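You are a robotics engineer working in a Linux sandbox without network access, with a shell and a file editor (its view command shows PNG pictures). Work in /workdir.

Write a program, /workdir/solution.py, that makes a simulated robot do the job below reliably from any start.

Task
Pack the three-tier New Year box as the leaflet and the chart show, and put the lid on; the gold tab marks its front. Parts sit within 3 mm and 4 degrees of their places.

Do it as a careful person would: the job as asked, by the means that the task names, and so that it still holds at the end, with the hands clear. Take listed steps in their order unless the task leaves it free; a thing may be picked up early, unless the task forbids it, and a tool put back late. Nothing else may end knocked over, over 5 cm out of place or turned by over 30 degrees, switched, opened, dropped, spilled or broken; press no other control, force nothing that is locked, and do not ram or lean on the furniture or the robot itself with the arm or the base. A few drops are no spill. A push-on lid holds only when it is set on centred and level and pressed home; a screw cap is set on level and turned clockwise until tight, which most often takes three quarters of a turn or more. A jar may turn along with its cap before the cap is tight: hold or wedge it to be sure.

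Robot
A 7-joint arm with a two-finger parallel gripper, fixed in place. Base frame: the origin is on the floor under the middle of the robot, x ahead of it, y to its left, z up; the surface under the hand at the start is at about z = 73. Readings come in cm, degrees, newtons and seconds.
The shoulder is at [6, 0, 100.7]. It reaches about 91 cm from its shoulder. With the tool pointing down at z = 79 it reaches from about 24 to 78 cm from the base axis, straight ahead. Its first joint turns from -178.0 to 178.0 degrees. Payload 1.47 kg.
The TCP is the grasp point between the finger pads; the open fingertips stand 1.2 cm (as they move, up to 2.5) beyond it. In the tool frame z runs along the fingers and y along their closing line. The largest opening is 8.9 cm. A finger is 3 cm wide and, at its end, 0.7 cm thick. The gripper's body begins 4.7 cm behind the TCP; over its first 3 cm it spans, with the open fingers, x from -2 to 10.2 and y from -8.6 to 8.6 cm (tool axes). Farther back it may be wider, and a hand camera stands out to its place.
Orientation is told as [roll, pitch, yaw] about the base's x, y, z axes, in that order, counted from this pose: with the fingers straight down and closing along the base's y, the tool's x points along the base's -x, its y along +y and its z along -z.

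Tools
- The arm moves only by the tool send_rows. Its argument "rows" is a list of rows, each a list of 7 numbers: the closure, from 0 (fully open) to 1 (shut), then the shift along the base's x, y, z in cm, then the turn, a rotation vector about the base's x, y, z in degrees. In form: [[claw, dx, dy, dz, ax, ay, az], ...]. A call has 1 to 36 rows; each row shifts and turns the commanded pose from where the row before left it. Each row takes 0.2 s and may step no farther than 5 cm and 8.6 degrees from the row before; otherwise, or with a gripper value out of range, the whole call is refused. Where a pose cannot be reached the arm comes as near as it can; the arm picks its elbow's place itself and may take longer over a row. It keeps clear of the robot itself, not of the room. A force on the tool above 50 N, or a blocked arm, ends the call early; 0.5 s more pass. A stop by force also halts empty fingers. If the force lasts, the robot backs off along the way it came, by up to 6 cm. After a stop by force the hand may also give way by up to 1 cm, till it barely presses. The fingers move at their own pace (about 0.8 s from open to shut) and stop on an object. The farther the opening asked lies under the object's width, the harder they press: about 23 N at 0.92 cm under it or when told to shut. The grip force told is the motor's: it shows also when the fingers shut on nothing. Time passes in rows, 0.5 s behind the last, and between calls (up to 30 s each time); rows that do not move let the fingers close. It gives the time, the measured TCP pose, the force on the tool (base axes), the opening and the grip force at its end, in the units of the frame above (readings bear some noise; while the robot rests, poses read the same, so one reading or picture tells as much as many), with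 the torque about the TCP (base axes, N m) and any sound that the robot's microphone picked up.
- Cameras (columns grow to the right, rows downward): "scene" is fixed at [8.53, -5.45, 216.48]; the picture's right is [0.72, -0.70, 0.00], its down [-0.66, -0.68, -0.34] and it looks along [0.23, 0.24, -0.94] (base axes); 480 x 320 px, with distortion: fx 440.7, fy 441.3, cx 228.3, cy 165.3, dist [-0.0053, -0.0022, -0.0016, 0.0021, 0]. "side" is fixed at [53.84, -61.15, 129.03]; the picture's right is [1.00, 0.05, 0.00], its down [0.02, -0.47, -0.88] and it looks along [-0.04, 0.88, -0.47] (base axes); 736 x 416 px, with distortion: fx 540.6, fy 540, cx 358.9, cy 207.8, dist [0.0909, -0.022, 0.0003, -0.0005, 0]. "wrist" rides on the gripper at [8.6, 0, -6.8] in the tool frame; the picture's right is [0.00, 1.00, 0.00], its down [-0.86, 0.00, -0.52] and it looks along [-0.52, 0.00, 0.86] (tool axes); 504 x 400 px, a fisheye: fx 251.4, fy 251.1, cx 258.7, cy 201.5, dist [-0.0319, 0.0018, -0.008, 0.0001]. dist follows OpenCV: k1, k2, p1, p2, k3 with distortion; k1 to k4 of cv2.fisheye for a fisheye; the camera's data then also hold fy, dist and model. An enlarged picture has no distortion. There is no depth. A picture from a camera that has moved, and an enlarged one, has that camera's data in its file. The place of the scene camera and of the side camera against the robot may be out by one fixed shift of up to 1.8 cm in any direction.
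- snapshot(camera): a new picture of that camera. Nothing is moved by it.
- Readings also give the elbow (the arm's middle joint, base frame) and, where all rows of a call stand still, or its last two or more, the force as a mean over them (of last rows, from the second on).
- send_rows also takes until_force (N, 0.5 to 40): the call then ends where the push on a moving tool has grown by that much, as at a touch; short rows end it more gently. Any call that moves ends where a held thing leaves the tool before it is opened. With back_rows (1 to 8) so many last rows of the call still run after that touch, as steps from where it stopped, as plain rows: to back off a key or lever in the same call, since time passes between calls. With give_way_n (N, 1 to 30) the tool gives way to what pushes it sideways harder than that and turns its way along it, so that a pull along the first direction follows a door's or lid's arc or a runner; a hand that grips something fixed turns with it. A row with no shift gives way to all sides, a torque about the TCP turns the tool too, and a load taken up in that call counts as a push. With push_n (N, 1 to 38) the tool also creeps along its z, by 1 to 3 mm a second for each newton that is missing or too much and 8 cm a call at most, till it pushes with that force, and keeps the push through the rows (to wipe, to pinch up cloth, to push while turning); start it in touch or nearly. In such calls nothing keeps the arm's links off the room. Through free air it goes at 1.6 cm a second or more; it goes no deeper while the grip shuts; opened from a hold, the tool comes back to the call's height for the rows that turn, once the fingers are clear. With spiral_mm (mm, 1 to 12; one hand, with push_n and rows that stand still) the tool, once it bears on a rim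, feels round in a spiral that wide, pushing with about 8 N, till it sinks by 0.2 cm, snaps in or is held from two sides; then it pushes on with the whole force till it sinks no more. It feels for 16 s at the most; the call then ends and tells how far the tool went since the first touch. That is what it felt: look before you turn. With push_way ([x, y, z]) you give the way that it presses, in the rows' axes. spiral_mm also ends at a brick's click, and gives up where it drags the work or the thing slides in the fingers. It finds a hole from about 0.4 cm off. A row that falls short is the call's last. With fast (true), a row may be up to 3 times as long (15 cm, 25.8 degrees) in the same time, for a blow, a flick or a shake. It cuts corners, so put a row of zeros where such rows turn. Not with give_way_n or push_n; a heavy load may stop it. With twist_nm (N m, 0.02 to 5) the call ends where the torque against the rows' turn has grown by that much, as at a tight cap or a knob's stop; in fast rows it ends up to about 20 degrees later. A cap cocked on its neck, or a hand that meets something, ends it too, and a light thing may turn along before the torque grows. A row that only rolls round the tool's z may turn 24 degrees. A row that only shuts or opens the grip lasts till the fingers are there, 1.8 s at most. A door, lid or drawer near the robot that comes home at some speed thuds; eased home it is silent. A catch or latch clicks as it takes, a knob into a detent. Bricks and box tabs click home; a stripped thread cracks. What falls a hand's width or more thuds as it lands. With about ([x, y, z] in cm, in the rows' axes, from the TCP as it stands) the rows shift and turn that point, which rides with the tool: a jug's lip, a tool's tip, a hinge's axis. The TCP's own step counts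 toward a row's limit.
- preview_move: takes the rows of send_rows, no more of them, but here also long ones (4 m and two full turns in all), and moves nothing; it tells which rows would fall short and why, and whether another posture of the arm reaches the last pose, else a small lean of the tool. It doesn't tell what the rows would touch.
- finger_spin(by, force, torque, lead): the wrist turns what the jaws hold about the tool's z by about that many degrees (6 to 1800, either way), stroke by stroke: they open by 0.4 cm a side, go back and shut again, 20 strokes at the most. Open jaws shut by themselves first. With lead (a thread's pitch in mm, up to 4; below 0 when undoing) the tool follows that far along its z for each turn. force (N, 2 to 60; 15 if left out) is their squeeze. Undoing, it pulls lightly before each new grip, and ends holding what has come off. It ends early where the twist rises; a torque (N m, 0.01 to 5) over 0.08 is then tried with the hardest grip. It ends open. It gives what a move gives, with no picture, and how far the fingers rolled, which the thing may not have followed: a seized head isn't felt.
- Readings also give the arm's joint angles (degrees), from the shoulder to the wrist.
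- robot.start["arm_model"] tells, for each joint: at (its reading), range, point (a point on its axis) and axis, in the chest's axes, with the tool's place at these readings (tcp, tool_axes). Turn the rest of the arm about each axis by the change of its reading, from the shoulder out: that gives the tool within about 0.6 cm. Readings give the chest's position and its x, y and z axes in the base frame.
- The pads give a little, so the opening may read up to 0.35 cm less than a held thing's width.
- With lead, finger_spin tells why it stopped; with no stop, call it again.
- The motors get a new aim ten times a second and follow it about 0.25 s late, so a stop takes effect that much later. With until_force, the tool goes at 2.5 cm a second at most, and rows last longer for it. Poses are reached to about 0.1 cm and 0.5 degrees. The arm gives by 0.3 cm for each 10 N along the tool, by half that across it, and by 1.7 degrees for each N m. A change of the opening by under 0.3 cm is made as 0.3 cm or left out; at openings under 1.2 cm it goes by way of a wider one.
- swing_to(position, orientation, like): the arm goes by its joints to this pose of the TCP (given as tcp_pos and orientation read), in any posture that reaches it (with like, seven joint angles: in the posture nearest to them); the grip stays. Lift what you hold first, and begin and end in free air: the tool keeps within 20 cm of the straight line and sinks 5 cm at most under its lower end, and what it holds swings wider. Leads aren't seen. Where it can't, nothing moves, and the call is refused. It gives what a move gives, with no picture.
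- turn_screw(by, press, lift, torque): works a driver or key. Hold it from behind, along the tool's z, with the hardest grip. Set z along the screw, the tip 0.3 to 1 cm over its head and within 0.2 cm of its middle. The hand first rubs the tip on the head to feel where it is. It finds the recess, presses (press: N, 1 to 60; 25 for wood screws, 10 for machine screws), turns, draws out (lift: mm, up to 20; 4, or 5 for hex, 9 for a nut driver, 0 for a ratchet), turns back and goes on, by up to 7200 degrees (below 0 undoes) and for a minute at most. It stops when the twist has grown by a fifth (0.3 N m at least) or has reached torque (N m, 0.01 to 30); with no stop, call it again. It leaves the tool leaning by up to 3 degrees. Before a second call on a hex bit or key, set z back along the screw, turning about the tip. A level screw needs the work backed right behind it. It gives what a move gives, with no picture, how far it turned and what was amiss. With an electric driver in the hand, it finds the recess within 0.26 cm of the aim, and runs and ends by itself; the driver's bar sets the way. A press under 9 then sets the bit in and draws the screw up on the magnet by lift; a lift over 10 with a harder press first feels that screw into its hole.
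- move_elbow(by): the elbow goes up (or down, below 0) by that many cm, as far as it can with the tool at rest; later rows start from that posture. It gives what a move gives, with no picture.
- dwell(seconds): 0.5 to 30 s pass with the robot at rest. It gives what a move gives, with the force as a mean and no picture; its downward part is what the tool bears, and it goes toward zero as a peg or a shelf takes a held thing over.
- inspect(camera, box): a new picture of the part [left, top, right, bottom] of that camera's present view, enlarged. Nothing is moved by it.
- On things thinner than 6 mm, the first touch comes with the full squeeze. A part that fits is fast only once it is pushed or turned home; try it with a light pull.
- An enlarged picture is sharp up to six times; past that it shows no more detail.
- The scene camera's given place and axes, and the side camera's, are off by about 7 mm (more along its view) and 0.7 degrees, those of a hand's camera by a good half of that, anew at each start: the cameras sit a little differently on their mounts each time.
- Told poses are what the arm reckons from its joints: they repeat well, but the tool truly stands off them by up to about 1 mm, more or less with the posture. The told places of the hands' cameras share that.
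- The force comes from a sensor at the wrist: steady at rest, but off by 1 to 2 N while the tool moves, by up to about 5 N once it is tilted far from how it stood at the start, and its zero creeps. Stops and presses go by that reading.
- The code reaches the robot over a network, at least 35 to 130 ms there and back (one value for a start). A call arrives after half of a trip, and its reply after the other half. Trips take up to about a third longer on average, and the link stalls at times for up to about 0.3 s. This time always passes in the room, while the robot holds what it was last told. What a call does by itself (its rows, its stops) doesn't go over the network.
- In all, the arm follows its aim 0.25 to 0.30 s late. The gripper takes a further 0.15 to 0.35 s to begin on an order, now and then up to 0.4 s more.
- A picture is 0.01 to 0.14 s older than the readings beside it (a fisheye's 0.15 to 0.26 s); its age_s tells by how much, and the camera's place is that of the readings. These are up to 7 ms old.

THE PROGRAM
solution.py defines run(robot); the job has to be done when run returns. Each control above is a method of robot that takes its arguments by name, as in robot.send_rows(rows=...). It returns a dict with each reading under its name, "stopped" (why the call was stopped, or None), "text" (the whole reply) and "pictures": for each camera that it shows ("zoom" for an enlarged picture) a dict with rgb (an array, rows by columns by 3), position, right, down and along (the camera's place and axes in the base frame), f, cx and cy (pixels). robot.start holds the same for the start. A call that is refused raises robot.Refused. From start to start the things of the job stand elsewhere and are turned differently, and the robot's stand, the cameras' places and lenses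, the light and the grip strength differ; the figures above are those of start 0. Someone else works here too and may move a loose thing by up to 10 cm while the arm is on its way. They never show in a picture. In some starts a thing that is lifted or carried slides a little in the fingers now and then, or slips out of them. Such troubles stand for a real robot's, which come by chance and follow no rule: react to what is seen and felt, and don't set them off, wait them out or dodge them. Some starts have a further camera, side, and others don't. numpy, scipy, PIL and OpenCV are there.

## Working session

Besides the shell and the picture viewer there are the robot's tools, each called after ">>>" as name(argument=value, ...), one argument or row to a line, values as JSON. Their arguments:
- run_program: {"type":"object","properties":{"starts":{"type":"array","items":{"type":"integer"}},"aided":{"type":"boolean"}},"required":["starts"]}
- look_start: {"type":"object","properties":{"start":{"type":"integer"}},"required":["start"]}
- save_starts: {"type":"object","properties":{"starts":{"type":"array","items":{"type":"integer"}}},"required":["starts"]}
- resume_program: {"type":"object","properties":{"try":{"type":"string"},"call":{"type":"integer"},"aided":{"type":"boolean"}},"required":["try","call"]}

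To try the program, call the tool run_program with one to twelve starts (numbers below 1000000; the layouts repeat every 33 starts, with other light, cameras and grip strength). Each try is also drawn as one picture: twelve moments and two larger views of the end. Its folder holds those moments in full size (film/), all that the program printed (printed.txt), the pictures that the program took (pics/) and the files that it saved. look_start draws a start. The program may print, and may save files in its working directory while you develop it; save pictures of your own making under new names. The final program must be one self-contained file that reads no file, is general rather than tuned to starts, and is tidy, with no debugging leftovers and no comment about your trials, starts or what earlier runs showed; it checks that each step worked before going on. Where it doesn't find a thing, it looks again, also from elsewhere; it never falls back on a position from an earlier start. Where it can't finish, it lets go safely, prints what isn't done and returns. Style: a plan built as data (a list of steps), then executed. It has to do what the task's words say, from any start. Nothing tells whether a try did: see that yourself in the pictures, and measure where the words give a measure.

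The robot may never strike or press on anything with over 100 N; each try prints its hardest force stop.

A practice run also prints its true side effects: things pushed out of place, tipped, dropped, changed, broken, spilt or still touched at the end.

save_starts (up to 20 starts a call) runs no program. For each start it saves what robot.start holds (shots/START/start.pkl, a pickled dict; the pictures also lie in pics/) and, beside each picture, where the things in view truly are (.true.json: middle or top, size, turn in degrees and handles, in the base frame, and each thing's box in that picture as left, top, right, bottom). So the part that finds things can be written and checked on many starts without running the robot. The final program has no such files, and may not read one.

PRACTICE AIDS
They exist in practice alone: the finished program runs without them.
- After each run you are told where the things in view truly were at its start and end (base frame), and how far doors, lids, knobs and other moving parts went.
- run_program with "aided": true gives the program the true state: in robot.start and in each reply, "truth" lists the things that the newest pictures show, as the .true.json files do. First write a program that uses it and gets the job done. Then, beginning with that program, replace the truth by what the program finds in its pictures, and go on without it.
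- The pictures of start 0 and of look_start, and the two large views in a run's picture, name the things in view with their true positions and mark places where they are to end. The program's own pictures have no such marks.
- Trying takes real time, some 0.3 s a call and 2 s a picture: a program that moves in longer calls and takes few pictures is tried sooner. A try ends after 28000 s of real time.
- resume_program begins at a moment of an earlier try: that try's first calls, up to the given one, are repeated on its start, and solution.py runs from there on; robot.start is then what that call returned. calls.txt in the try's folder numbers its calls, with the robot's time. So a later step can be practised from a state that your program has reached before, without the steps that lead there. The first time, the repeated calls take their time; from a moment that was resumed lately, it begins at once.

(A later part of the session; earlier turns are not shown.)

```bash
cd /workdir; cat src/60_hand.py src/70_finder.py src/90_plan.py
```

```text
# ---------------------------------------------------------------- moving about

CUP_TOP = TABLE + 4.7


def hump(heights, slope=3.5):
    """Heights along a way, no lower than the given ones or their neighbours, that rise once and fall once."""
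    heights = ndimage.maximum_filter1d(heights, 3)
    heights = np.minimum(np.maximum.accumulate(heights), np.maximum.accumulate(heights[::-1])[::-1])
    steps = np.arange(len(heights))
    return (heights - slope * np.abs(steps - steps[:, None])).max(1)


class Hand:
    """Takes the hand, and what it holds, about the scene."""

    def __init__(self, robot, scene):
        self.robot, self.scene = robot, scene
        self.arm = Arm(robot)
        self.camera = Camera(robot, self.arm)
        self.held = self.in_hand = self.grip = self.headroom = None

    @property
    def pose(self):
        return self.arm.pose

    def body(self, hand):
        """The corners of the hand and of what it holds, at a hand pose."""
        points = hand_corners(hand, self.arm.gap)
        return np.r_[points, self.held.hull(pose=hand @ self.in_hand)] if self.held else points

    def follow(self, poses, **options):
        """Goes through the poses and keeps track of the held part. Tells whether it got through."""
        through = self.arm.follow(poses, **options)
        if self.held:
            part, before = self.held, self.held.position
            part.pose = self.pose @ self.in_hand
            if abs(self.arm.gap - self.grip.width) > 0.25:
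                back = before - part.position
                self.held, part.pose = None, shifted(part.pose, back * 4 / max(4, np.linalg.norm(back)))
                raise Dropped(f"the {part.name} slipped out of the fingers")
        return through

    def go(self, poses):
        """Like follow, where nothing should be in the way. If something is, a load goes higher and elsewhere next time."""
        if not self.follow(poses):
            if self.held:
                self.headroom += 2.0
                self.scene.blocked.append(poses[-1])
            raise Stuck("the arm did not get to its goal")

    def slide(self, goal, pace=1.5):
        self.go(self.arm.line(goal, pace))

    def rise(self, by, pace=1.0, way=UP):
        self.follow(self.arm.line(within_reach(shifted(self.pose, way * by)), pace))

    def height_over(self, goal, way=UP):
        return (self.pose[:3, 3] - goal[:3, 3]) @ way

    def lower(self, goal, pace, force, way=UP):
        """Comes straight down on a goal until it is there or feels something. Tells how high over it it stopped."""
        start = shifted(goal, way * max(0.0, self.height_over(goal, way)))
        self.follow([start] + self.arm.line(goal, pace, start), until_force=force)
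        return self.height_over(goal, way)

    def press(self, depth, force):
        """Pushes down with a force, by some depth at the most."""
        self.lower(shifted(self.pose, -UP * depth), 0.1, force)

    def feel(self, goal, pace, force=2.5):
        """Goes gently to a goal. Tells whether it felt nothing on the way."""
        return self.follow(self.arm.line(goal, pace), until_force=force)

    def settle(self, goal, leeway, friction=0.0):
        """Lowers the held part to a goal, tapping round it if it stops short. Tells whether it got there."""
        for tap in range(7):
            aim = shifted(goal, toward(137.5 * tap) * 0.045 * math.sqrt(tap) - UP * 0.5)
            height = self.lower(aim, self.held.pace, 3.0) - 0.5
            if height > leeway and friction:
                height = self.lower(aim, self.held.pace, friction) - 0.5
            if height < leeway:
                return True
            self.rise(0.5, 0.5)
        return False

    def safe_heights(self, poses):
        """The height at which the hand passes over everything, for each of some poses. A load is carried low."""
        points = skin(hand_blocks(self.arm.gap), 2.0)
        if self.held:
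            points = np.r_[points, carry(self.in_hand, skin(self.held.blocks, 2.0))]
        floor, headroom = (CUP_TOP, self.headroom) if self.held else (self.scene.height() + 1.3, 1.2)
        depths = self.scene.depth(np.array([carry(pose, points) for pose in poses]), self.held, floor)
        return np.array([pose[2, 3] for pose in poses]) + depths.max(1) + headroom

    def travel(self, goal):
        """Up, across and down to a hand pose."""
        if apart(goal[:3, 3], self.pose[:3, 3]) < 1.0 and angle_between(goal, self.pose) < 3:
            return self.slide(goal)
        if not self.held and abs(self.arm.joints[2]) > 45:
            self.square_up()
        path = [self.pose] + self.arm.arc(goal, 3.0 if self.held else 4.0)
        if self.held:
            path = [shifted(pose, UP * (min(self.pose[2, 3], goal[2, 3]) - pose[2, 3])) for pose in path]
        heights = hump(self.safe_heights(path))
        heights[[0, -1]] = np.maximum(heights[[0, -1]], (self.pose[2, 3], goal[2, 3]))
        path = [self.off_papers(within_reach(raised(pose, height))) for pose, height in zip(path, heights)]
        self.go(self.arm.line(path[0], 2.0) + path[1:] + self.arm.line(goal, 2.0, path[-1]))

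    def off_papers(self, hand):
        depth = self.scene.in_papers(self.body(hand))
        return shifted(hand, -self.scene.papers[0][0] * (1, 1, 0) * depth) if depth else hand

    def square_up(self):
        """Gives the arm its usual posture. A swing may dip, so the hand first rises well clear; outward too, if it has to."""
        for out in (0, 4, 8):
            clear = shifted(raised(self.pose, self.safe_heights([self.pose])[0] + 4), toward(azimuth(self.pose[:3, 3])) * out)
            if self.follow(self.arm.line(within_reach(clear), 2.0)):
                with contextlib.suppress(self.robot.Refused):
                    self.arm.square_up()
                return

    def go_to(self, pose):
        """Like travel; an empty hand that gets stuck tries once more, from the arm's usual posture."""
        try:
            self.travel(pose)
        except Stuck:
            if self.held:
                raise
            self.square_up()
            self.travel(pose)

    def look(self, pose, points=None):
        """A picture from a hand pose, enlarged round the points if there are any."""
        self.go_to(pose)
        return self.camera.picture(points)

    def glance(self, pose, points=None):
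        """Like look, from as near to the pose as the arm gets."""
        with contextlib.suppress(Stuck):
            self.go_to(pose)
        return self.camera.picture(points)

    def take(self, part, grip):
        """Picks a part up, after a last look from straight over the grip."""
        self.arm.set_opening(grip.opening)
        lookout = self.scene.lookout(part, part.pose @ grip.hand, grip.opening)
        pose, support = part.refine(self.look(lookout, part.hull(1.2)))
        if support < part.sure:
            raise NotThere(f"the {part.name} is not where it was")
        part.pose = part.stood = pose
        goal = pose @ grip.hand
        way = way_out(goal)
        start = shifted(goal, way * self.height_over(goal, way))
        if apart(start[:3, 3], self.pose[:3, 3]) > 0.5:
            self.slide(within_reach(start))
        if self.lower(goal, 0.35, 4.0, way) > 0.5:
            self.scene.blocked.append(goal)
            raise Trouble(f"the fingers met something beside the {part.name}")
        if grip.gropes:
            self.lower(shifted(goal, -way * 1.2), 0.08, 3.0, way)
            self.rise(0.2, 0.1)
        self.arm.move_fingers(grip.width - 0.7)
        if abs(self.arm.gap - grip.width) > 0.25:
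            self.scene.blocked.append(goal)
            raise NotThere(f"the fingers did not get hold of the {part.name}")
        self.held, self.grip, self.in_hand, self.headroom = part, grip, np.linalg.inv(self.pose) @ pose, part.headroom
        self.in_hand[1, 3] -= (self.in_hand @ grip.hand)[1, 3]
        self.rise(4.5, 0.75, way)

    def drag(self, part, touch, goal):
        """Slides a part to a goal under the shut fingertips."""
        self.arm.set_opening(0.0)
        self.travel(within_reach(shifted(touch, UP * 4)))
        if self.lower(shifted(touch, UP), 0.3, 3.0) > 0.3 or self.lower(shifted(touch, -1.2 * UP), 0.07, 2.0) < 0.1:
            self.scene.blocked.append(touch)
            raise NotThere(f"the fingertips did not come down on the {part.name}")
        self.follow(self.arm.line(goal @ np.linalg.inv(part.pose) @ self.pose, 0.3), push_n=3.0)
        part.pose = part.stood = goal
        self.rise(4.0)

    def holding(self, pose):
        """The hand pose that puts the held part at a pose."""
        return pose @ np.linalg.inv(self.in_hand)

    def see_held(self, view):
        """Measures how the held part sits in the fingers."""
        part = self.held
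        pose, support = part.in_fingers(view)
        if support > 0.45:
            part.pose, self.in_hand = pose, np.linalg.inv(view.hand) @ pose

    def give_up(self):
        """Lowers what the hand holds until it rests on something, and lets go."""
        with contextlib.suppress(Trouble):
            if self.held:
                self.lower(shifted(self.pose, UP * (TABLE - self.held.hull()[:, 2].min())), 0.3, 3.0)
        self.let_go(self.arm.gap + 1.0, self.scene.height() + 1.0)

    def let_go(self, opening, height):
        """Opens and draws the fingertips up to a height."""
        self.held = None
        self.arm.move_fingers(opening)
        self.rise(max(1.0, height - self.body(self.pose)[:, 2].min()))
# ---------------------------------------------------------------- finding the parts


def nearest_views(views, place):
    return sorted(views, key=lambda view: apart(view.eye, place))[:3]


class Finder:
    """Looks for the parts and enters them in the scene."""

    def __init__(self, hand):
        self.hand, self.scene = hand, hand.scene
        self.views, self.as_found, self.surveys = [], [], 0
        self.random = np.random.default_rng(0)

    def survey(self):
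        """Pictures of the whole table, from other places each time."""
        shift = (0, 9, -7)[self.surveys % 3]
        places = [(angle, 63) for angle in np.linspace(-45, 90, 7)] + [(angle, 41) for angle in np.linspace(90, -45, 6)]
        self.views = [self.hand.glance(overlook(angle + shift, radius)) for angle, radius in places]
        self.surveys += 1
        return self.views

    def candidates(self, kind, views, count):
        """The likeliest poses of a kind of part, away from the parts that are known."""
        eyes = np.array([view.eye for view in views])
        middle = (eyes.min(0) + eyes.max(0)) / 2
        sheet = Sheet(frame((*middle[:2], kind.level)), np.ptp(eyes, axis=0).max() / 2 + 36, 0.25)
        allowed = np.any([sheet.distance_from(eye) < 32 for eye in eyes], axis=0)
        allowed &= (sheet.distance_from(SHOULDER) > 18) & ((sheet.points - SHOULDER) @ toward(15) > -8)
        breadth = np.abs(kind("").hull(pose=frame())[:, :2]).min()
        for part in self.scene.others(None):
            allowed &= part.distance_to(sheet.points) > 0.7 * breadth
        layers = kind.layers(sheet.laid_out(views), sheet.cell)
        return [pose for _, pose in sheet.best_places(layers, kind.stencil, kind.yaws, allowed, count, 1.7 * breadth)]

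    def checked(self, kind, guesses):
        """Those of the guesses that a close look bears out, each as a part with the picture of it."""
        for guess in guesses:
            part = kind("", guess)
            view = self.hand.glance(over(part.position), part.hull(1.5))
            part.pose, support = part.measure([view])
            if support >= kind.sure and all(other.distance_to(part.position) > 1 for other in self.scene.others(None)):
                yield part, view

    def find_box(self):
        """Finds the footed tier and its front, and calibrates the camera on it."""
        for _ in range(4):
            views, tiers = self.survey(), []
            for guess in self.candidates(Tier, views, 3):
                tiers.append(fit(Tier(""), nearest_views(views, guess[:3, 3]), shifted(guess, UP * 0.4),
                                 (1, 1, 1.5, 0, 0, 5), (1.0, 0.6, 0.3, 0.2)))
            pose, _ = max(tiers, key=lambda tier: (tier[1] > 0.4, tier[0][2, 3]))
            box = BottomTier("bottom tier", frame((*pose[:2, 3], BottomTier.level), yaw=yaw_of(pose)))
            views = [self.hand.glance(pose, box.hull(1.5)) for pose in self.poses_round(box)]
            if calibrate(self.hand.camera, box, views) > 0.75 and box.face_front(views) > 0.3:
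                self.scene.parts[box.name] = box
                self.scene.packed.append(box)
                return
            self.hand.camera.error = np.zeros(6)
        raise Missing("the bottom tier with its gold tab was not found")

    @staticmethod
    def poses_round(box):
        """For each side of the box, a hand pose over its middle and one that shows that side's foot."""
        angle, poses = azimuth(box.position), []
        for roll in sorted(wrap(angle - yaw_of(box.pose) - side) for side in (0, 90, 180, 270)):
            heading = angle - np.clip(roll, -135, 135)
            outside = box.position + toward(angle - roll) * 13.5 - toward(heading) * 8.65
            poses += [hand_at(box.position + UP * 7, heading), hand_at(outside + UP * 15, heading)]
        return [within_reach(pose) for pose in poses]

    def find(self, parts, near=None):
        """Finds some parts, first round a place if one is given, then all over the table."""
        for part in parts:
            part.pose, part.strayed = None, False
        for attempt in range(4):
            views = self.survey() if attempt else self.views if near is None else [self.hand.glance(over(near))]
            for kind in (Tier, Lid, Rack, Tray, Cup):
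                missing = [part for part in parts if type(part) is kind and part.pose is None]
                if missing and kind is Cup:
                    self.find_cups(missing, views)
                elif missing:
                    for part, (found, _) in zip(missing, self.checked(kind, self.candidates(kind, views, len(missing) + 2))):
                        part.pose = found.pose
            if near is None:
                self.scene.spread = np.concatenate([part.hull() for part in self.scene.others(None)])
            for part in parts:
                if part.pose is None and part.falls:
                    self.search(part, self.likely_places(part, views, near, attempt), TELLING if attempt else CLEAR)
            if all(part.pose is not None for part in parts):
                return
        raise Missing("not found: " + ", ".join(part.name for part in parts if part.pose is None))

    def remember(self, rack):
        """Keeps the survey, less the rack. A divider looks like the table and the board, so only new edges tell of one."""
        self.as_found = [view.without(np.r_[rack.hull(), rack.hull() + 2.6 * UP]) for view in self.views]

    def still_stands(self, part):
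        """Looks whether a divider stands upright where it last did. There only its top may show well."""
        if not isinstance(part, Divider) or not part.upright(part.stood):
            return False
        part.pose, views = part.stood, self.views_round(part.stood[:3, 3], part.half + 3)
        pose, support = part.measure(views)
        part.pose = part.right_way_round(pose, views) if part.strayed else pose
        return support > Divider.sure

    def find_near(self, part, place, thoroughly=False):
        if thoroughly or not self.still_stands(part):
            self.find([part], place)

    def confirm(self, part):
        """Measures a part that has just been set down or dragged. One that stands on end shows too little from above."""
        if np.ptp(part.hull()[:, 2]) < 7:
            self.find_near(part, part.middle)

    def likely_places(self, part, views, near, attempt):
        """Where, and how far round, to search for a part that was not found standing upright."""
        if near is not None:
            yield near, 12
        if part.perches:
            places = [pose[:3, 3] for pose in self.candidates(type(part), views, 14)]
            places.sort(key=lambda place: max(4.0, -self.scene.table_under(place)))
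            yield from ((place, 3) for place in places[:3 + attempt])
        if near is not None:
            places = [near + toward(angle + 20 * attempt) * (12 + 3 * attempt) for angle in range(0, 360, 60)]
            yield from ((place, 10) for place in places if self.scene.table_under(place) > -7)

    def search(self, part, places, best):
        """Searches round some places for a part in any attitude, until a match leaves no doubt. Takes the best, if it beats a score.

        A match counts for less where the fingers have failed."""
        for place, reach in places:
            score, pose = self.locate(part, place, reach)
            score *= 0.8 ** sum(distance_to(part.hull(pose=pose), hand[:3, 3]) < 2 for hand in self.scene.blocked)
            if score > best:
                best, part.pose, part.stood, part.strayed = score, pose, pose, True
            if best > CLEAR:
                break

    def locate(self, part, place, reach):
        """The score and pose of a part's best match round a place; if it is any good, from a closer look."""
        size = np.linalg.norm(np.ptp(part.hull(pose=frame()), axis=0)) / 2
        seeds = [] if part.stood is None else jiggled(np.array([part.stood] * 2000), 0.3, 3, self.random)
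        for _ in range(2):
            views = self.views_round(place, min(reach, 7) + size)
            poses = np.array([*self.scattered(part, place, reach), *seeds])
            pose, score = likeliest(part.shape(), poses, *self.evidence(part, place, views), self.random)
            if score < 0.75 * TELLING:
                return 0.0, pose
            place, reach, seeds = part.hull(pose=pose).mean(0), size / 2, jiggled(np.array([pose] * 2000), 0.2, 2, self.random)
        pose = part.sharpened(pose, views)
        return (0.0 if self.is_other_food(part, pose, views[1]) else score), pose

    def is_other_food(self, part, pose, view):
        """Whether a match for a cup is one that stands outside the box and plainly holds something else."""
        cup = Cup(part.name, pose)
        if not isinstance(part, Cup) or not cup.upright(pose) or self.scene.cell_of(cup) is not None:
            return False
        unlike = cup.unlikeness(view)
        return unlike[cup.name] > min(unlike.values()) + 0.3

    def wood_tones(self, place):
        """The tones of the well-lit table round a place."""
        sheet = Sheet(frame((*place[:2], TABLE)), 30, 0.5)
        seen = tones(sheet.laid_out(nearest_views(self.views, place)))[self.scene.table_under(sheet.points) > -2]
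        seen = seen[(seen[:, 1] < 0.5) & (seen[:, 2] > 0.15)]
        return np.median(seen[seen[:, 0] >= np.median(seen[:, 0])], axis=0)

    def evidence(self, part, place, views):
        """What some views of a place may show of a part, what the first survey showed there, and the relief there."""
        for other in self.scene.others(part):
            if other.falls == part.falls and other.rough_grips and other not in self.scene.covered():
                views = [view.without(other.hull(0.1 - 0.4 * other.perches)) for view in views]
        near = [other for other in self.scene.others(part) if other.distance_to(place) < 25]
        wood = self.wood_tones(place)
        earlier = nearest_views(self.as_found, place) if isinstance(part, Divider) else []
        return ([Evidence(view, place, wood, near) for view in views], [Evidence(view, place, wood, []) for view in earlier],
                Relief(near, place))

    def scattered(self, part, place, reach):
        """Poses at random in which a part may have come to lie round a place, on the table or on other parts."""
        random, count = self.random, round(17000 * reach)
        poses = np.array([part.lying(fall) for fall in part.falls])[random.integers(len(part.falls), size=count)]
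        leans = random.normal(0, 18, (count, 3)) * (random.random((count, 1)) < 0.6)
        poses[:, :3] = turn(leans) @ turn(UP * random.uniform(0, 360, (count, 1))) @ poses[:, :3]
        spots = place + random.normal(0, reach / 2, (count, 3))
        spots[:, 2] = TABLE
        ground = TABLE + self.scene.depth(spots, part, TABLE + 1, 5.0) * random.uniform(-0.3, 1, count).clip(0)
        spots[:, 2] = ground - (poses[:, 2, :3] @ part.hull(pose=frame()).T).min(1) - poses[:, 2, 3]
        poses[:, :3, 3] += spots
        return poses

    def views_round(self, place, reach):
        """Pictures of a place and of what is within reach of it, from three sides."""
        angle, radius = azimuth(place), apart(place, SHOULDER)
        points = [place + point for point in ring(reach, 0, 45)] + [(*place[:2], TABLE)]
        swing = math.degrees(12 / radius)
        self.hand.arm.set_opening(WIDEST)
        return [self.hand.glance(overlook(angle + side * swing, radius + out), points) for side, out in ((-1, -2), (0, -15), (1, -2))]

    def find_cups(self, missing, views):
        """Looks at likely places until the missing cups are among those seen. Others seen there have been moved."""
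        loose = [part for part in self.scene.loose() if isinstance(part, Cup)]
        poses, costs, pairs = [], [], []
        for cup, view in self.checked(Cup, self.candidates(Cup, views, len(missing) + 8)):
            if any(apart(cup.position, pose[:3, 3]) < 3 for pose in poses):
                continue
            unlike = cup.unlikeness(view)
            doubt = 0.38 if self.scene.in_papers(cup.hull()) else 0.0  # it may be a dot on the chart
            poses.append(cup.pose)
            costs.append([min(unlike[part.name] + doubt, 1.0) for part in loose])
            pairs = [(loose[column], poses[row], costs[row][column]) for row, column in zip(*linear_sum_assignment(costs))]
            if all(any(part is found and cost < 0.55 for found, _, cost in pairs) for part in missing):
                break
        for part, pose, cost in pairs:
            if cost < (0.75 if part in missing else 0.4):
                part.pose = pose

    def spare_places(self, part, rest):
        """Level, empty places for a part in some turn, each with how busy it looks.

        They are well within reach and among the other parts, so that they are on the table."""
        *half, height = part.hull(pose=part.lying(rest)).max(0)
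        if height > 30 * min(half):
            return [(0.0, pose) for pose in self.scene.leaning_places(part, rest)]
        sheet = Sheet(frame((*SHOULDER[:2], TABLE + 0.5)), 72, 0.25)
        oblong, radius = max(half) > 3.5, sheet.distance_from(SHOULDER)
        allowed = (self.scene.table_under(sheet.points) > max(half) + 1) & (radius > 34) & (radius < 62)
        room = np.min([other.distance_to(sheet.points) for other in self.scene.others(part)], axis=0)
        busy = slopes(sheet.laid_out(self.views), sheet.cell, 0.3)[0] + 0.2 * (room < 1.5) + 50 * (room == 0)

        def footprint(x, y):
            beyond = np.hypot(np.maximum(abs(x) - half[0], 0), np.maximum(abs(y) - half[1], 0)) if oblong else np.hypot(x, y) - 2.5
            return [-mean_over(beyond < 1.5)]

        places = sheet.best_places([busy], footprint, range(0, 180, 15) if oblong else (0,), allowed, 20, 4.0)
        return [(-score, turned(shifted(pose, -0.5 * UP), yaw) @ part.lying(rest))
                for score, pose in places if score > -0.5 for yaw in range(0, 360, 180 if oblong else 30)]
# ---------------------------------------------------------------- the plan

# Places are in the box as seen from the gold tab: x to the right, y to the back.
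LEFT, RIGHT, FRONT, BACK = -CELL, CELL, -CELL, CELL
DIAGONAL = 45

PLAN = [
    ("find the parts", Packer.find_parts, ()),
    ("bottom tier: divider from left to right", Packer.pack, ("first lower divider", 0, 0, 0)),
    ("bottom tier: divider from front to back", Packer.pack, ("first crossing divider", 0, 0, 90)),
    ("bottom tier: taro", Packer.pack, ("taro", LEFT, BACK, DIAGONAL)),
    ("bottom tier: carrot", Packer.pack, ("carrot", RIGHT, BACK, DIAGONAL)),
    ("bottom tier: lotus root", Packer.pack, ("lotus root", LEFT, FRONT, DIAGONAL)),
    ("bottom tier: kelp roll", Packer.pack, ("kelp roll", RIGHT, FRONT, DIAGONAL)),
    ("bottom tier: check", Packer.check_tier, ()),
    ("make room round the box", Packer.clear_round_box, ()),
    ("middle tier on", Packer.pack, ("middle tier",)),
    ("middle tier: divider from left to right", Packer.pack, ("second lower divider", 0, 0, 0)),
    ("middle tier: divider from front to back", Packer.pack, ("second crossing divider", 0, 0, 90)),
    ("middle tier: black beans", Packer.pack, ("black bean", LEFT, BACK, DIAGONAL)),
    ("middle tier: chestnuts", Packer.pack, ("chestnut", RIGHT, BACK, DIAGONAL)),
    ("middle tier: green beans", Packer.pack, ("green bean", LEFT, FRONT, DIAGONAL)),
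    ("middle tier: salmon roe", Packer.pack, ("salmon roe", RIGHT, FRONT, DIAGONAL)),
    ("middle tier: check", Packer.check_tier, ()),
    ("top tier on", Packer.pack, ("top tier",)),
    ("top tier: divider from left to right", Packer.pack, ("third lower divider", 0, 0, 0)),
    ("top tier: short divider in the front half", Packer.pack, ("short divider", 0, -3.2, -90)),
    ("top tier: prawns", Packer.pack, ("prawn tray", 0, BACK, 0)),
    ("top tier: fish cake", Packer.pack, ("fish cake", LEFT, FRONT, DIAGONAL)),
    ("top tier: egg roll", Packer.pack, ("egg roll", RIGHT, FRONT, DIAGONAL)),
    ("top tier: check", Packer.check_tier, ()),
    ("lid on", Packer.pack, ("lid",)),
]


def run(robot):
    packer = Packer(robot)
    for index, (title, action, details) in enumerate(PLAN):
        try:
            action(packer, *details)
        except Trouble as trouble:
            print(f"Stopped: {trouble}. Not done: " + "; ".join(title for title, _, _ in PLAN[index:]))
            break
        print("done:", title)
    try:
        packer.free_hand()
    except Trouble:
        packer.hand.give_up()
```

```bash
cd /workdir; cat src/40_parts.py
```

```text
# ---------------------------------------------------------------- the parts

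PAD = 1.6


@dataclass
class Grip:
    """A hand pose in a part's axes, with the width that it holds and the opening to come in with."""
    hand: np.ndarray
    width: float
    opening: float
    cost: float = 0.0
    gropes: bool = False  # whether the fingertips first feel for what the part lies on


def pinch(point, width, opening, deep, pitch=0.0, side=(0, 0, 0), **more):
    """A grip from above whose pads reach deep under a point. pitch swings the fingertips toward x; side turns it all."""
    rise = PAD * (math.cos(math.radians(pitch)) + abs(math.sin(math.radians(pitch)))) - deep
    pad = frame(point, turn(side)) @ frame(UP * rise, turn(lean_toward(0, pitch)))
    return Grip(pad @ hand_at(UP * (fingertip(width) - PAD), 0), width, opening, **more)


class Part:
    """A thing of the job. Its origin is the middle of its top rim, edge or face."""
    blocks = ()                         # its body, as opposite corners
    period = 360                        # the turn after which it looks the same
    level = TABLE                       # the height at which a survey looks for it
    yaws = (0,)                         # the turns in which a survey looks for it
    freedom = (0.4, 0.4, 0.3, 1, 1, 3)  # how far a first guess of its pose may be out
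    slack = 0.012                       # how far its edges may lie off their model
    sure = 0.6                          # the support from which a measurement counts
    fairly_sure = 0.45                  # the same, once a search has found it where it was thought to be
    grips = ()                          # grips for packing it
    rough_grips = ()                    # grips that only do for bringing it to a better place
    rests = [[(0, 0, 0)]]               # the turns in which it may be set down, the best first
    rights = 25.0                       # the lean from which it rights itself
    falls = [(0, 0, 0)]                 # the turns in which it may land
    perches = False                     # whether it may stand on the board, or aslant on its edge
    step_back = 0.0                     # how far behind the grip it is best looked at from
    aslant = 10.0                       # the tilt from which it does not stand level
    parting = 0.0                       # the opening that lets it go in the box
    play = None                         # how it may shift and turn in the fingers, if that can be seen
    headroom = 1.2                      # how high over other things it is carried
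    aside = 0.0                         # how far off it is held so as not to hide the box
    slant = frame()                     # its pose when let go, from its place in the box
    seat = 0.0                          # its height over the rim of the tier that takes it
    leeway = 0.35                       # how high over that it may be felt to stop
    friction = 0.0                      # the force that it may take to slide it in
    pace = 0.2                          # how far it is lowered in a row
    press = 0.0                         # the push that sends it home
    tolerance = (0.3, 0.3, 0.25)        # how far off its place it may be seen

    def __init__(self, name, pose=None):
        self.name, self.pose = name, pose
        self.stood = pose     # its pose when it was last at rest
        self.strayed = False  # whether it has got into an odd place or attitude
        self.places = []      # its poses in the tier that takes it, each as good as the others

    @property
    def position(self):
        return self.pose[:3, 3]

    @property
    def middle(self):
        return self.hull().mean(0)

    def upright(self, pose):
        return pose[2, 2] > math.cos(math.radians(self.aslant))

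    def fits(self, off):
        """Whether a pose, counted from its place, is near enough to that."""
        return (np.abs(off[:3, 3]) < self.tolerance).all() and (self.period < 90 or abs(yaw_of(off)) < 3.5)

    def turned_like(self, place):
        """Its pose when slid to a place, turned no more than it has to."""
        return frame((*place[:2, 3], self.position[2]), turn(UP * wrap(yaw_of(place) - yaw_of(self.pose), self.period)) @ self.pose[:3, :3])

    def lying(self, rest):
        """Its pose with its middle over the origin, when it rests there in a turn."""
        body = self.hull(pose=frame(axes=turn(rest)))
        return frame((*-body.mean(0)[:2], -body[:, 2].min()), turn(rest))

    def hull(self, margin=0.0, pose=None):
        points = np.concatenate([corners(*block) for block in self.blocks])
        return carry(self.pose if pose is None else pose, corners(points.min(0) - margin, points.max(0) + margin))

    def top_spots(self):
        """Where the fingertips may press on it so as to drag it."""
        return []

    def distance_to(self, points):
        return distance_to(self.hull(), points)

    def matched(self, views, plane, reach, yaws):
        """The score and pose of its stencil's best match on a plane, within reach of the plane's middle."""
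        sheet = Sheet(plane, reach + 11, 0.12)
        layers = self.layers(sheet.laid_out(views), sheet.cell)
        return sheet.best_places(layers, self.stencil, yaws, sheet.distance_from(plane[:3, 3]) <= reach)[0]

    def measure(self, views, reach=3.0):
        """Its pose within reach of where it was, and how well the views bear that out (0 to 1)."""
        return fit(self, views, self.matched(views, self.pose, reach, range(-12, 13, 3))[1], self.freedom)

    def refine(self, view):
        """Like measure, where its pose is nearly known."""
        return fit(self, [view], self.pose, self.freedom)

    def retrace(self, view, leeway, reaches):
        """Like refine, by its whole outline."""
        pose, support = fit(self.shape(), [view], self.pose, leeway * np.array([0.15, 0.15, 0.15, 1, 1, 1]), reaches)
        return self.snapped(pose), support

    def in_fingers(self, view):
        """Like refine, while it is held. It may have slid down."""
        fits = [fit(self, [view], shifted(self.pose, -UP * down), self.play) for down in (0, 0.6, 1.2)]
        return next(found for found in fits if found[1] > best_of(fits)[1] - 0.08)

    def snapped(self, pose):
        """A measured pose, rid of a lean that is too slight to be true."""
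        return levelled(pose, 2.0)

    def sharpened(self, pose, views):
        """Its exact pose, from the one that a search gave."""
        return self.snapped(fit(self, views, pose, (0.4, 0.4, 0.4, 4, 4, 4))[0])


class Tier(Part):
    blocks = [((-7.8, 7.3, -5.8), (7.8, 7.8, 0)), ((-7.8, -7.8, -5.8), (7.8, -7.3, 0)),
              ((7.3, -7.8, -5.8), (7.8, 7.8, 0)), ((-7.8, -7.8, -5.8), (-7.3, 7.8, 0)),
              ((-7.8, -7.8, -5.8), (7.8, 7.8, -4.9))]
    period, level, yaws, depth = 90, TABLE + 5.8, range(0, 90, 4), 4.9
    grips = [pinch((2.4, y, 0), 0.5, 2.4, 3.0) for y in (7.55, -7.55)]  # beside the ribs in the middle of the wall
    parting, play, headroom = 1.6, (0.2, 0.2, 0.5, 2, 3, 1), 2.1
    aside, seat, press = 3.3, 5.2, 6.0

    @staticmethod
    def layers(logs, cell):
        return [np.clip((redness(logs) - 0.35) / 0.4, 0, 1)]

    @staticmethod
    def stencil(x, y):
        out = np.maximum(abs(x), abs(y))
        return [mean_over((out > 5.5) & (out < 7.2)) - mean_over((out > 7.5) & (out < 8.7))]

    def edges(self, eye):
        return square(7.31, 0, RED)

    def shape(self):
        spots = [(point, UP, (-1.3, 1.0, -0.05)) for point in ring(6.6, 0, 30)]
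        return Shape(corners((-7.3, -7.3, -0.1), (7.3, 7.3, 0)), spots, (1.2, 0.6, 0.4))


class BottomTier(Tier):
    """The footed tier; y points from the gold tab to the back."""
    blocks = Tier.blocks + [((-8.8, -9.6, -7.0), (8.8, 8.8, -5.9))]
    level = TABLE + 7.0

    def face_front(self, views):
        """Turns its axes to the gold tab. Tells by how much that side outshines the others."""
        x, y = np.meshgrid(np.linspace(-6, 6, 61), np.linspace(-8.9, -8.35, 5))
        sides, shine = [turned(self.pose, yaw) for yaw in (0, 90, 180, 270)], []
        for side in sides:
            view = min(views, key=lambda view: carry(np.linalg.inv(side), view.eye)[1])
            gold = yellowness(view.logs(carry(side, np.stack([x, y, 0 * x - 6.1], -1))))
            shine.append(np.median(gold[abs(x) < 2.6]) - np.median(gold[abs(x) > 3.6]))
        self.pose = sides[int(np.argmax(shine))]
        return max(shine) - sorted(shine)[-2]


class Lid(Part):
    blocks = [((-7.8, -7.8, -1.15), (7.8, 7.8, 0)), ((-1.1, -1.1, 0), (1.1, 1.1, 2.05))]
    period, level, yaws = 90, TABLE + 1.15, range(0, 90, 5)
    grips = [pinch((0, 0, 2.05), 2.25, 4.5, 1.55, pitch) for pitch in (0, 12, 20, 28, 36, -12, -20)]
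    parting, play = 4.0, (0.3, 0.2, 0.4, 1.5, 2, 2)
    aside, seat, press = 3.3, 0.55, 12.0

    @staticmethod
    def layers(logs, cell):
        return [np.minimum(yellowness(logs), 1.0) + 0.3 * logs[..., 1]]

    @staticmethod
    def stencil(x, y):
        out, radius = np.maximum(abs(x), abs(y)), np.hypot(x, y)
        return [0.6 * mean_over((radius > 1.5) & (radius < 2.8)) - 0.5 * mean_over((radius > 3.4) & (radius < 5))
                + 0.4 * mean_over((out > 8.1) & (out < 9)) - 0.5 * mean_over((out > 6) & (out < 7.5))]

    def edges(self, eye):
        outline = square(7.8, 0, None, inward=False)
        for edge in outline:
            if edge.across[0] @ eye > 7.8:
                edge.points[:, 2] = -0.55
        return outline + [circle(3.0, 0.03, GOLD)]

    def shape(self):
        spots = [(point, UP, (-0.27, 0.09, 0.48)) for point in ring(2.3, 0, 45)]
        spots += [(point, UP, (-1.17, -0.08, -0.23)) for point in ring(6.5, 0, 45)]
        return Shape(corners((-7.8, -7.8, -0.55), (7.8, 7.8, 0)), spots, (1.0, 0.3, 0.35))


class Divider(Part):
    """A long divider with its notch up; x runs along it."""
    half, notch = 7.2, (0, 0, -0.9)
    blocks = [((-half, -0.2, -3.6), (half, 0.2, 0))]
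    period, freedom, aslant, rights, fairly_sure = 180, (0.2, 0.3, 0.15, 0, 0, 2), 3.0, 3.0, 0.33
    grips = [pinch((-1.5, 0, 0), 0.4, 1.5, 1.5)]
    rests = [[(0, 0, 0)], [(0, 90, 0), (0, -90, 0)], [(90, 0, 0), (-90, 0, 0)]]
    falls = [(0, 0, 0)] + [(90, 0, 0)] * 3
    flips = [frame(-1.8 * UP, turn(flip)) @ frame(1.8 * UP) for flip in np.r_[[(0, 0, 0)], 180 * np.eye(3)]]
    parting, play = 1.4, (0.08, 0.1, 0.4, 0, 0.5, 0.5)
    seat, leeway, friction, pace, press, tolerance = -1.3, 0.9, 7.0, 0.12, 6.0, (0.8, 0.25, 0.8)

    @cached_property
    def rough_grips(self):
        """Lying flat, it is taken by its long edges and stood on end; from there, by its faces, it is stood upright."""
        aims = [(-side * share * self.half, side * pitch, cost) for side in (1, -1) for pitch in (0, 20, 35, 45, 55)
                for share, cost in ((0.25, 0.0), (0.55, 0.0), (0.85, 1.0))]
        grips = [pinch((x, 0, 0), 0.4, opening, 1.8, pitch, cost=cost + 3 - opening) for x, pitch, cost in aims for opening in (3.0, 1.5)]
        grips += [pinch((x, 0.2, -1.8), 3.6, 5.0, -0.1, pitch, (-90, 0, 0), cost=cost, gropes=True) for x, pitch, cost in aims]
        grips += [pinch((1.5, 0, 0), 0.4, 1.5, 0.65, cost=4.0)]
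        return [replace(grip, hand=flip @ grip.hand) for grip in grips for flip in self.flips]

    def tipped(self, x, up, pitch):
        """Its pose, from its place, when shifted and tipped about its lower corner at the +x end."""
        corner = np.array([self.half, 0, -3.6])
        return frame(corner + (x, 0, up), turn((0, pitch, 0))) @ frame(-corner)

    def edges(self, eye):
        """The sides of its top, and those ends whose face does not show."""
        half = self.half
        sides = [straight((0.4 - half, y, 0), (half - 0.4, y, 0), (0, -5 * y, 0), PALE, half / 18) for y in (0.2, -0.2)]
        return sides + [straight((end * half, -0.08, 0), (end * half, 0.08, 0), (-end, 0, 0), PALE, 0.02)
                        for end in (1, -1) if end * eye[0] < half + 0.3]

    def top_spots(self):
        spots = [(share * self.half, 0.2 * np.sign(self.pose[2, 1]), z) for share in (0, -0.6, 0.6) for z in (-1.8, -0.8, -2.8)]
        return carry(self.pose, spots) if abs(self.pose[2, 1]) > 0.75 else []

    def shape(self):
        spots = [((share * self.half, 0, z), (0, side, 0), (0, -0.02, -0.02))
                 for share in (-0.9, -0.3, 0.3, 0.9) for z in (-0.6, -3) for side in (1, -1)]
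        return Shape(corners(*self.blocks[0]), spots, (1.6, 0.17, 0.28))

    def measure(self, views, reach=3.0):
        """It stands upright, and may have slid along."""
        guesses = [self.pose @ frame((x, 0, 0)) for x in np.arange(-reach, reach + 0.1, 0.5)]
        return best_of(fit(self, views, guess, self.freedom, (0.4, 0.2, 0.1)) for guess in guesses)

    def refine(self, view):
        return self.retrace(view, 1, (0.2, 0.1)) if self.strayed else super().refine(view)

    def in_fingers(self, view):
        """Its narrow top does not tell its height."""
        pose, support = fit(self, [view], self.pose, self.play)
        return shifted(pose, UP * (self.position[2] - pose[2, 3])), support

    def notch_contrast(self, pose, view):
        """How much the place of the notch stands out from the wood on both sides of it."""
        x, z = np.meshgrid(np.linspace(-0.6, 0.6, 25), np.linspace(-0.6, 0.6, 9))
        face = 0.2 * np.sign(carry(np.linalg.inv(pose), view.eye)[1])
        across = np.median(view.logs(carry(pose, np.stack([x, 0 * x + face, z], -1) + self.notch)), axis=0)
        return np.minimum(*[np.linalg.norm(across - side, axis=1) for side in across[[0, -1]]]).max()

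    def snapped(self, pose):
        """Flat on the pale board it seems to lean, because its shadow passes for its edge."""
        roll = wrap(math.degrees(math.atan2(pose[2, 1], pose[2, 2])), 90)
        on_board = abs(pose[2, 0]) < 0.1 and 1.05 < carry(pose, -1.8 * UP)[2] - TABLE < 1.75 and abs(pose[2, 1]) > 0.9
        if abs(roll) < (18 if on_board else 6) and abs(pose[2, 0]) < 0.2:
            pose = pose @ frame(-1.8 * UP, turn((-roll, 0, 0))) @ frame(1.8 * UP)
        return levelled(pose, 2.5)

    def sharpened(self, pose, views):
        pose = self.snapped(fit(self.shape(), views, pose, (0.3, 0.3, 0.3, 4, 4, 4), (0.15, 0.1))[0])
        for standing in filter(self.upright, pose @ np.array(self.flips[:2])):
            guesses = [shifted(standing, UP * up) for up in (0, -0.6, -1.2)]
            pose, _ = best_of(fit(self, views, guess, (0.3, 0.3, 0.6, 0, 0, 2), (0.3, 0.15, 0.08)) for guess in guesses)
        return self.right_way_round(pose, views)

    def right_way_round(self, pose, views):
        """The one of the poses with the same outline that has the notch where the views show it."""
        return max((pose @ flip for flip in self.flips), key=lambda pose: np.mean(
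            [self.notch_contrast(pose, view) for view in views]) + 0.02 * (pose * self.stood)[:3, :3].sum())


class CrossDivider(Divider):
    """A long divider with its notch down. It is held where the fingers clear the one that it crosses."""
    notch = (0, 0, -2.7)
    grips = [pinch((-2.2, 0, 0), 0.4, 1.5, 1.5)]


class ShortDivider(Divider):
    """The short divider; its notch is underneath, near one end."""
    half, notch = 4.0, (-3.2, 0, -2.7)
    blocks = [((-half, -0.2, -3.6), (half, 0.2, 0))]
    period, step_back = 360, 4.5
    grips = [pinch((-0.9, 0, 0), 0.4, 1.5, 1.5), pinch((1.0, 0, 0), 0.4, 1.5, 1.5, side=(0, 0, 180))]


class Rack(Part):
    """The rack with its dividers; y points from the short one to the hindmost."""
    blocks = [((-7.3, -9.0, -4.4), (7.3, 9.0, -3.6))]
    blocks += [((-7.3, max(y - 1.1, -9), -3.6), (7.3, min(y + 1.1, 9), -2.4)) for y in range(-9, 10, 3)]
    level, yaws, freedom, falls = TABLE + 4.4, range(0, 360, 3), (0.4, 0.4, 0, 0, 0, 3), []
    slots = [("first lower divider", Divider, 7.5), ("third lower divider", Divider, 4.5), ("second lower divider", Divider, 1.5),
             ("first crossing divider", CrossDivider, -1.5), ("second crossing divider", CrossDivider, -4.5),
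             ("short divider", ShortDivider, -7.5)]

    @staticmethod
    def layers(logs, cell):
        return [logs[..., 1]]

    @staticmethod
    def stencil(x, y):
        span, off = (abs(x) < np.where(y < -6, 3.8, 7)) & (abs(y) < 9), abs(y % 3 - 1.5)
        return [mean_over(span & (off < 0.25)) - mean_over(span & (off > 0.6))]

    def measure(self, views, reach=1.2):
        yaws = [half_turn + yaw for half_turn in (0, 180) for yaw in (-3, -1.5, 0, 1.5, 3)]
        return fit(self, views, self.matched(views, self.pose, reach, yaws)[1], self.freedom, (0.4, 0.2, 0.1))

    def dividers(self):
        return [kind(name, self.pose @ frame((0, y, 0), yaw=180)) for name, kind, y in self.slots]

    def edges(self, eye):
        return [Edge(edge.points + (0, y, 0), edge.along, edge.across, edge.rising)
                for name, kind, y in self.slots for edge in kind(name).edges(eye)]


class Cup(Part):
    blocks = [((-2.2, -1.2, -2.65), (2.2, 1.2, 1.0)), ((-1.2, -2.2, -2.65), (1.2, 2.2, 1.0))]
    period, level, freedom, step_back = 15, TABLE + 3.1, (0.5, 0.5, 0.6, 15, 15, 0), 4.5
    sure, fairly_sure = 0.5, 0.38
    grips = [pinch((0, 0, 0), 4.55, opening, 1.6, cost=cost) for opening, cost in ((7.0, 0.0), (5.8, 1.0))]
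    rough_grips = [pinch(UP * (0.5 * math.cos(math.radians(swing)) - 1), 4.55, opening, 0.85, side=(0, swing, 0), cost=cost)
                   for swing in range(-180, 180, 10) for opening, cost in ((7.0, 0.0), (5.8, 1.5))]
    snug_grip = pinch((0, 0, 0), 4.55, 5.05, 1.6)
    rests = [[(0, 0, 0)], [(0, 22, 0), (0, -22, 0)], [(0, 100, 0), (0, -100, 0)], [(0, 180, 0)]]
    falls, perches = [(0, swing, 0) for swing in (0, 90, 135, 180)], True
    parting, seat, leeway, tolerance = 5.0, -2.25, 1.5, (0.3, 0.3, 0.5)
    # Tones of the food and of the rim against the wood round them, and the weight of each tone.
    foods = {"taro": (-0.19, 0.02, -0.02, -0.80, -0.34, -0.75), "carrot": (-0.55, 0.59, 0.37, -0.40, -0.58, 0.17),
             "lotus root": (0.18, -0.11, -0.19, -0.90, 0.15, -0.07), "kelp roll": (-1.06, -0.16, 0.06, -0.06, -0.01, 0.59),
             "black bean": (-1.44, 0.00, -0.22, 0.22, -0.12, -0.25), "chestnut": (-0.04, 0.07, 1.06, -0.80, 0.16, -0.79),
             "green bean": (-0.20, -0.51, 0.58, -0.09, 0.18, -0.38), "salmon roe": (-1.07, 0.84, 0.27, -0.17, -0.87, -0.31),
             "fish cake": (-0.43, 0.44, -0.52, -0.36, -0.17, -0.36), "egg roll": (-0.63, 0.36, 0.48, -0.41, 0.42, 0.52)}
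    weights = np.float32([0.5, 1.0, 1.0, 0.25, 0.7, 0.6])

    @classmethod
    def layers(cls, logs, cell):
        radius = Sheet(frame(), 5.0, cell).distance_from(UP)
        around = mean_over((radius > 3.2) & (radius < 5))
        seen = np.dstack([filtered(tones(logs), mean_over(ring) - around) for ring in (radius < 1.4, abs(radius - 2.08) < 0.23)])
        blurred = np.float32(list(cls.foods.values())) * np.float32([0.8] * 3 + [0.45] * 3)
        return slopes(logs, cell, 0.2) + [np.min([np.linalg.norm((seen - food) * cls.weights, axis=-1) for food in blurred], axis=0)]

    @staticmethod
    def stencil(x, y):
        radius, angle = np.hypot(x, y), 2 * np.arctan2(y, x)
        ring = mean_over((radius > 1.6) & (radius < 2.7))
        return [0.2 * mean_over(radius < 1.5) - 0.4 * mean_over((radius > 3.2) & (radius < 5)),
                ring * np.cos(angle), ring * np.sin(angle), -0.7 * (radius == 0)]

    @staticmethod
    def rim_stencil(x, y):
        radius, angle = np.hypot(x, y), 2 * np.arctan2(y, x)
        ring = mean_over(np.exp(-((radius - 2.3) / 0.06) ** 2) + 0.7 * np.exp(-((radius - 2.1) / 0.06) ** 2))
        return [ring * np.cos(angle), ring * np.sin(angle)]

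    def edges(self, eye):
        return [circle(2.3, 0, None), circle(2.1, 0, None)]

    def top_spots(self):
        return [self.middle + UP * (2.3 - 0.5 * abs(self.pose[2, 2]))]

    def shape(self):
        food, wall = np.reshape(self.foods[self.name], (2, 3))
        spots = [(point, point * (0.23, 0.23, 0), wall) for point in ring(2.2, -0.4, 45) + ring(2.2, -1.8, 45)]
        spots += [(point, point * (0.3, 0.3, 2), food) for point in ring(1.0, 0.5, 60)]
        bottom = [(point, -0.5 * UP, wall) for point in ring(0.5, -2.6, 120) + ring(1.2, -2.6, 45)]
        return Shape(ring(2.3, 0) + ring(2.3, -1.95) + ring(1.85, -2.65), spots, (1.0, 0.35, 0.45), bottom)

    def matched(self, views, plane, reach, yaws=(0,)):
        sheet = Sheet(plane, reach + 2.5, 0.06)
        layers = np.mean([slopes(sheet.laid_out([view]), sheet.cell, 0.05)[1:] for view in views], axis=0)
        return sheet.best_places(layers, self.rim_stencil, yaws, sheet.distance_from(plane[:3, 3]) <= reach)[0]

    def on_planes(self, views, planes, reach):
        """The best match on some planes, with a level one favoured."""
        score, guess = max((self.matched(views, plane, reach) for plane in planes), key=lambda match: match[0] + 0.03 * (tilt_of(match[1]) < 1))
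        tilt = 15 if tilt_of(guess) > 1 and len(views) > 1 else 0
        pose, support = fit(self, views, guess, (0.5, 0.5, 0.6 if len(views) > 1 else 0.2, tilt, tilt, 0), (0.09, 0.07, 0.05))
        return pose, min(score, support + 0.2)

    def measure(self, views, reach=2.2):
        """A cup stands on the table, on the board or aslant on the board's edge."""
        leans = [(2.65, (0, 0, 0)), (3.65, (0, 0, 0))]
        leans += [(3.25, toward(360 * k / count) * tilt) for tilt, count in ((14, 8), (24, 12)) for k in range(count)]
        return self.on_planes(views, [frame((*self.position[:2], TABLE + height), turn(lean)) for height, lean in leans], reach)

    def refine(self, view):
        return self.on_planes([view], [self.pose], 1.4) if self.pose[2, 2] > 0.85 else self.retrace(view, 2, (0.5, 0.3, 0.15, 0.1))

    def sharpened(self, pose, views):
        pose = fit(self.shape(), views, pose, (0.3, 0.3, 0.3, 4, 4, 0), (0.15, 0.1))[0]
        if pose[2, 2] > 0.9:
            pose = self.on_planes(views, [pose] + [shifted(levelled(pose, 90), UP * up) for up in (-0.3, 0, 0.3)], 0.6)[0]
        return levelled(turned(pose, bearing(pose[2])), self.aslant)

    def unlikeness(self, view):
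        """How far its colours lie from those of each food; a printed dot is like none."""
        def band(inner, outer, height):
            return view.logs(carry(self.pose, [ring(radius, height, 6) for radius in np.linspace(inner, outer, 7)])).reshape(-1, 3)

        food, rim, wood = band(0.5, 1.4, 0.8), band(2.13, 2.27, 0), tones(band(3.6, 4.4, -2))
        wood = np.median(wood[wood[:, 0] >= np.median(wood[:, 0])], axis=0)
        seen = np.r_[np.median(tones(food), axis=0) - wood, np.median(tones(rim), axis=0) - wood]
        plain = food.std(0).mean() < 0.09
        return {name: 9.0 if plain else float(np.linalg.norm((seen - known) * self.weights)) for name, known in self.foods.items()}


class Tray(Part):
    """The prawn tray. There is no room for fingers beside it in the box, so it is held by one end and
    stood on the other."""
    blocks = [((-5.8, -2.3, -2.0), (5.8, 2.3, 0)), ((-5.2, -1.6, 0), (5.2, 1.6, 1.7))]
    period, level, yaws = 180, TABLE + 3.2, range(0, 180, 6)
    freedom, slack, aslant, perches = (0.5, 0.5, 0.6, 10, 6, 4), 0.035, 5.0, True
    grips = [pinch((-4.3, 0, 0), 4.6, 6.8, 1.55, 20)]
    rough_grips = [pinch((0, 0, 0), 4.6, 7.0, 1.1, pitch) for pitch in (0, 15, 30, 45, -15)]
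    parting, play = 5.0, (0.3, 0.1, 0.4, 0, 4, 0.5)
    slide = 0.5  # how far it runs on as its high end comes down
    slant = frame((5.7 - slide, 0, -2.0), turn((0, 20, 0))) @ frame((-5.7, 0, 2.0))
    seat, leeway, tolerance = -2.9, 1.0, (0.3, 0.3, 0.5)
    # Middle and radius of the segments of one prawn, from head to tail; the other lies the other way round.
    segments = np.array([(-4.4 + 8.8 * k, 0.69 + 0.53 * math.sin(math.pi * k), 0.84 - 0.44 * k, 0.79 - 0.41 * k)
                         for k in np.linspace(0, 1, 8)])

    @staticmethod
    def layers(logs, cell):
        return [np.clip(redness(logs), 0.1, 0.7), slopes(logs, cell, 0.2)[0]]

    @classmethod
    def stencil(cls, x, y):
        out = np.maximum(abs(x) - 5.7, abs(y) - 2.2)
        prawns = np.any([np.hypot((side * x - a) / 0.85, (side * y - b) / radius) < 1
                         for a, b, _, radius in cls.segments for side in (1, -1)], axis=0)
        return [mean_over(prawns) - mean_over(~prawns & (out < 0.8)), 0.5 * (mean_over(out < -0.5) - mean_over((out > 1.5) & (out < 4)))]

    def edges(self, eye):
        balls = [(*segment, angle - 1.8 * segment[0]) for segment in self.segments for angle in (90, -90)]
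        balls += [(-4.49, 0.66, 0.84, 0.74, angle) for angle in range(120, 241, 20)]
        balls += [(4.95, 0.54, 0.4, 0.25, angle) for angle in (-30, 0, 30)]
        balls = np.r_[balls, np.multiply(balls, (-1, -1, 1, 1, 1)) + (0, 0, 0, 0, 180)]
        sides = [straight((-5.2, y, -0.1), (5.2, y, -0.1), (0, -y / 2.25, 0), None, 0.7) for y in (2.25, -2.25) if eye[1] / y < 1]
        return [silhouette(eye, balls[:, :3], balls[:, 3], balls[:, 4], RED)] + sides

    def top_spots(self):
        return carry(self.pose, [(-4.2, 0.7, 1.6), (4.2, -0.7, 1.6)])

    def shape(self):
        spots = [((side * x, side * y, z), UP, (-0.33, 0.4, 0.08)) for x, y, z, _ in self.segments[:6] for side in (1, -1)]
        return Shape(corners(*self.blocks[0]), spots, (1.0, 0.35, 0.35))

    def measure(self, views, reach=3.0):
        """It lies on the table, on the board or aslant on the board's edge."""
        planes = [frame((*self.position[:2], TABLE + height), yaw=yaw_of(self.pose)) for height in (2.6, 3.1, 3.6)]
        prawns = max((self.matched(views, plane, reach, range(-15, 16, 3)) for plane in planes), key=lambda match: match[0])[1]
        guesses = [nudged(prawns, [0, 0, 0, roll, 0, 0]) @ frame(-0.6 * UP) for roll in (0, 14, -14)]
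        guesses = [fit(self, views, guess, (0.5, 0.5, 0.5, 4, 6, 4), (0.5, 0.3))[0] for guess in guesses]
        return best_of(fit(self, views, guess, self.freedom, (0.25, 0.15, 0.1)) for guess in guesses)

    def refine(self, view):
        return fit(self, [view], self.pose, (0.4, 0.4, 0.2, 0, 0, 2), (0.4, 0.25, 0.15, 0.1))
```

```bash
cd /workdir; tail -45 runs/049_start23/calls.txt | cut -c1-220; ls runs/049_start23; ls runs/049_start23/pics | tail -30
```

```text
419 856.3 s send_rows
420 856.5 s snapshot
421 856.7 s inspect
422 858.0 s send_rows
423 859.1 s send_rows
424 863.2 s send_rows
425 863.4 s inspect
426 865.6 s send_rows
427 865.8 s inspect
428 868.0 s send_rows
429 868.2 s inspect
430 869.7 s send_rows
431 870.8 s send_rows
432 872.7 s send_rows
433 872.8 s snapshot
434 874.7 s send_rows
435 874.8 s inspect
436 877.1 s send_rows
437 877.3 s inspect
438 879.6 s send_rows
439 879.7 s inspect
440 899.5 s send_rows
441 899.6 s inspect
442 901.9 s send_rows
443 902.0 s inspect
444 904.3 s send_rows
445 904.4 s inspect
446 917.0 s send_rows
447 918.1 s send_rows
448 920.0 s send_rows
449 920.1 s snapshot
450 922.0 s send_rows
451 922.1 s inspect
452 924.5 s send_rows
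453 924.6 s inspect
454 926.9 s send_rows
455 927.0 s inspect
456 946.4 s send_rows
457 946.6 s inspect
458 948.9 s send_rows
459 949.0 s inspect
460 951.3 s send_rows
461 951.4 s inspect
462 964.3 s send_rows
463 965.4 s send_rows
calls.txt
film
film.png
pics
printed.txt
solution.py
480_zoom.json
480_zoom.png
484_wrist.json
484_wrist.png
486_zoom.json
486_zoom.png
488_zoom.json
488_zoom.png
490_zoom.json
490_zoom.png
493_zoom.json
493_zoom.png
495_zoom.json
495_zoom.png
497_zoom.json
497_zoom.png
501_wrist.json
501_wrist.png
503_zoom.json
503_zoom.png
505_zoom.json
505_zoom.png
507_zoom.json
507_zoom.png
509_zoom.json
509_zoom.png
512_zoom.json
512_zoom.png
514_zoom.json
514_zoom.png
```

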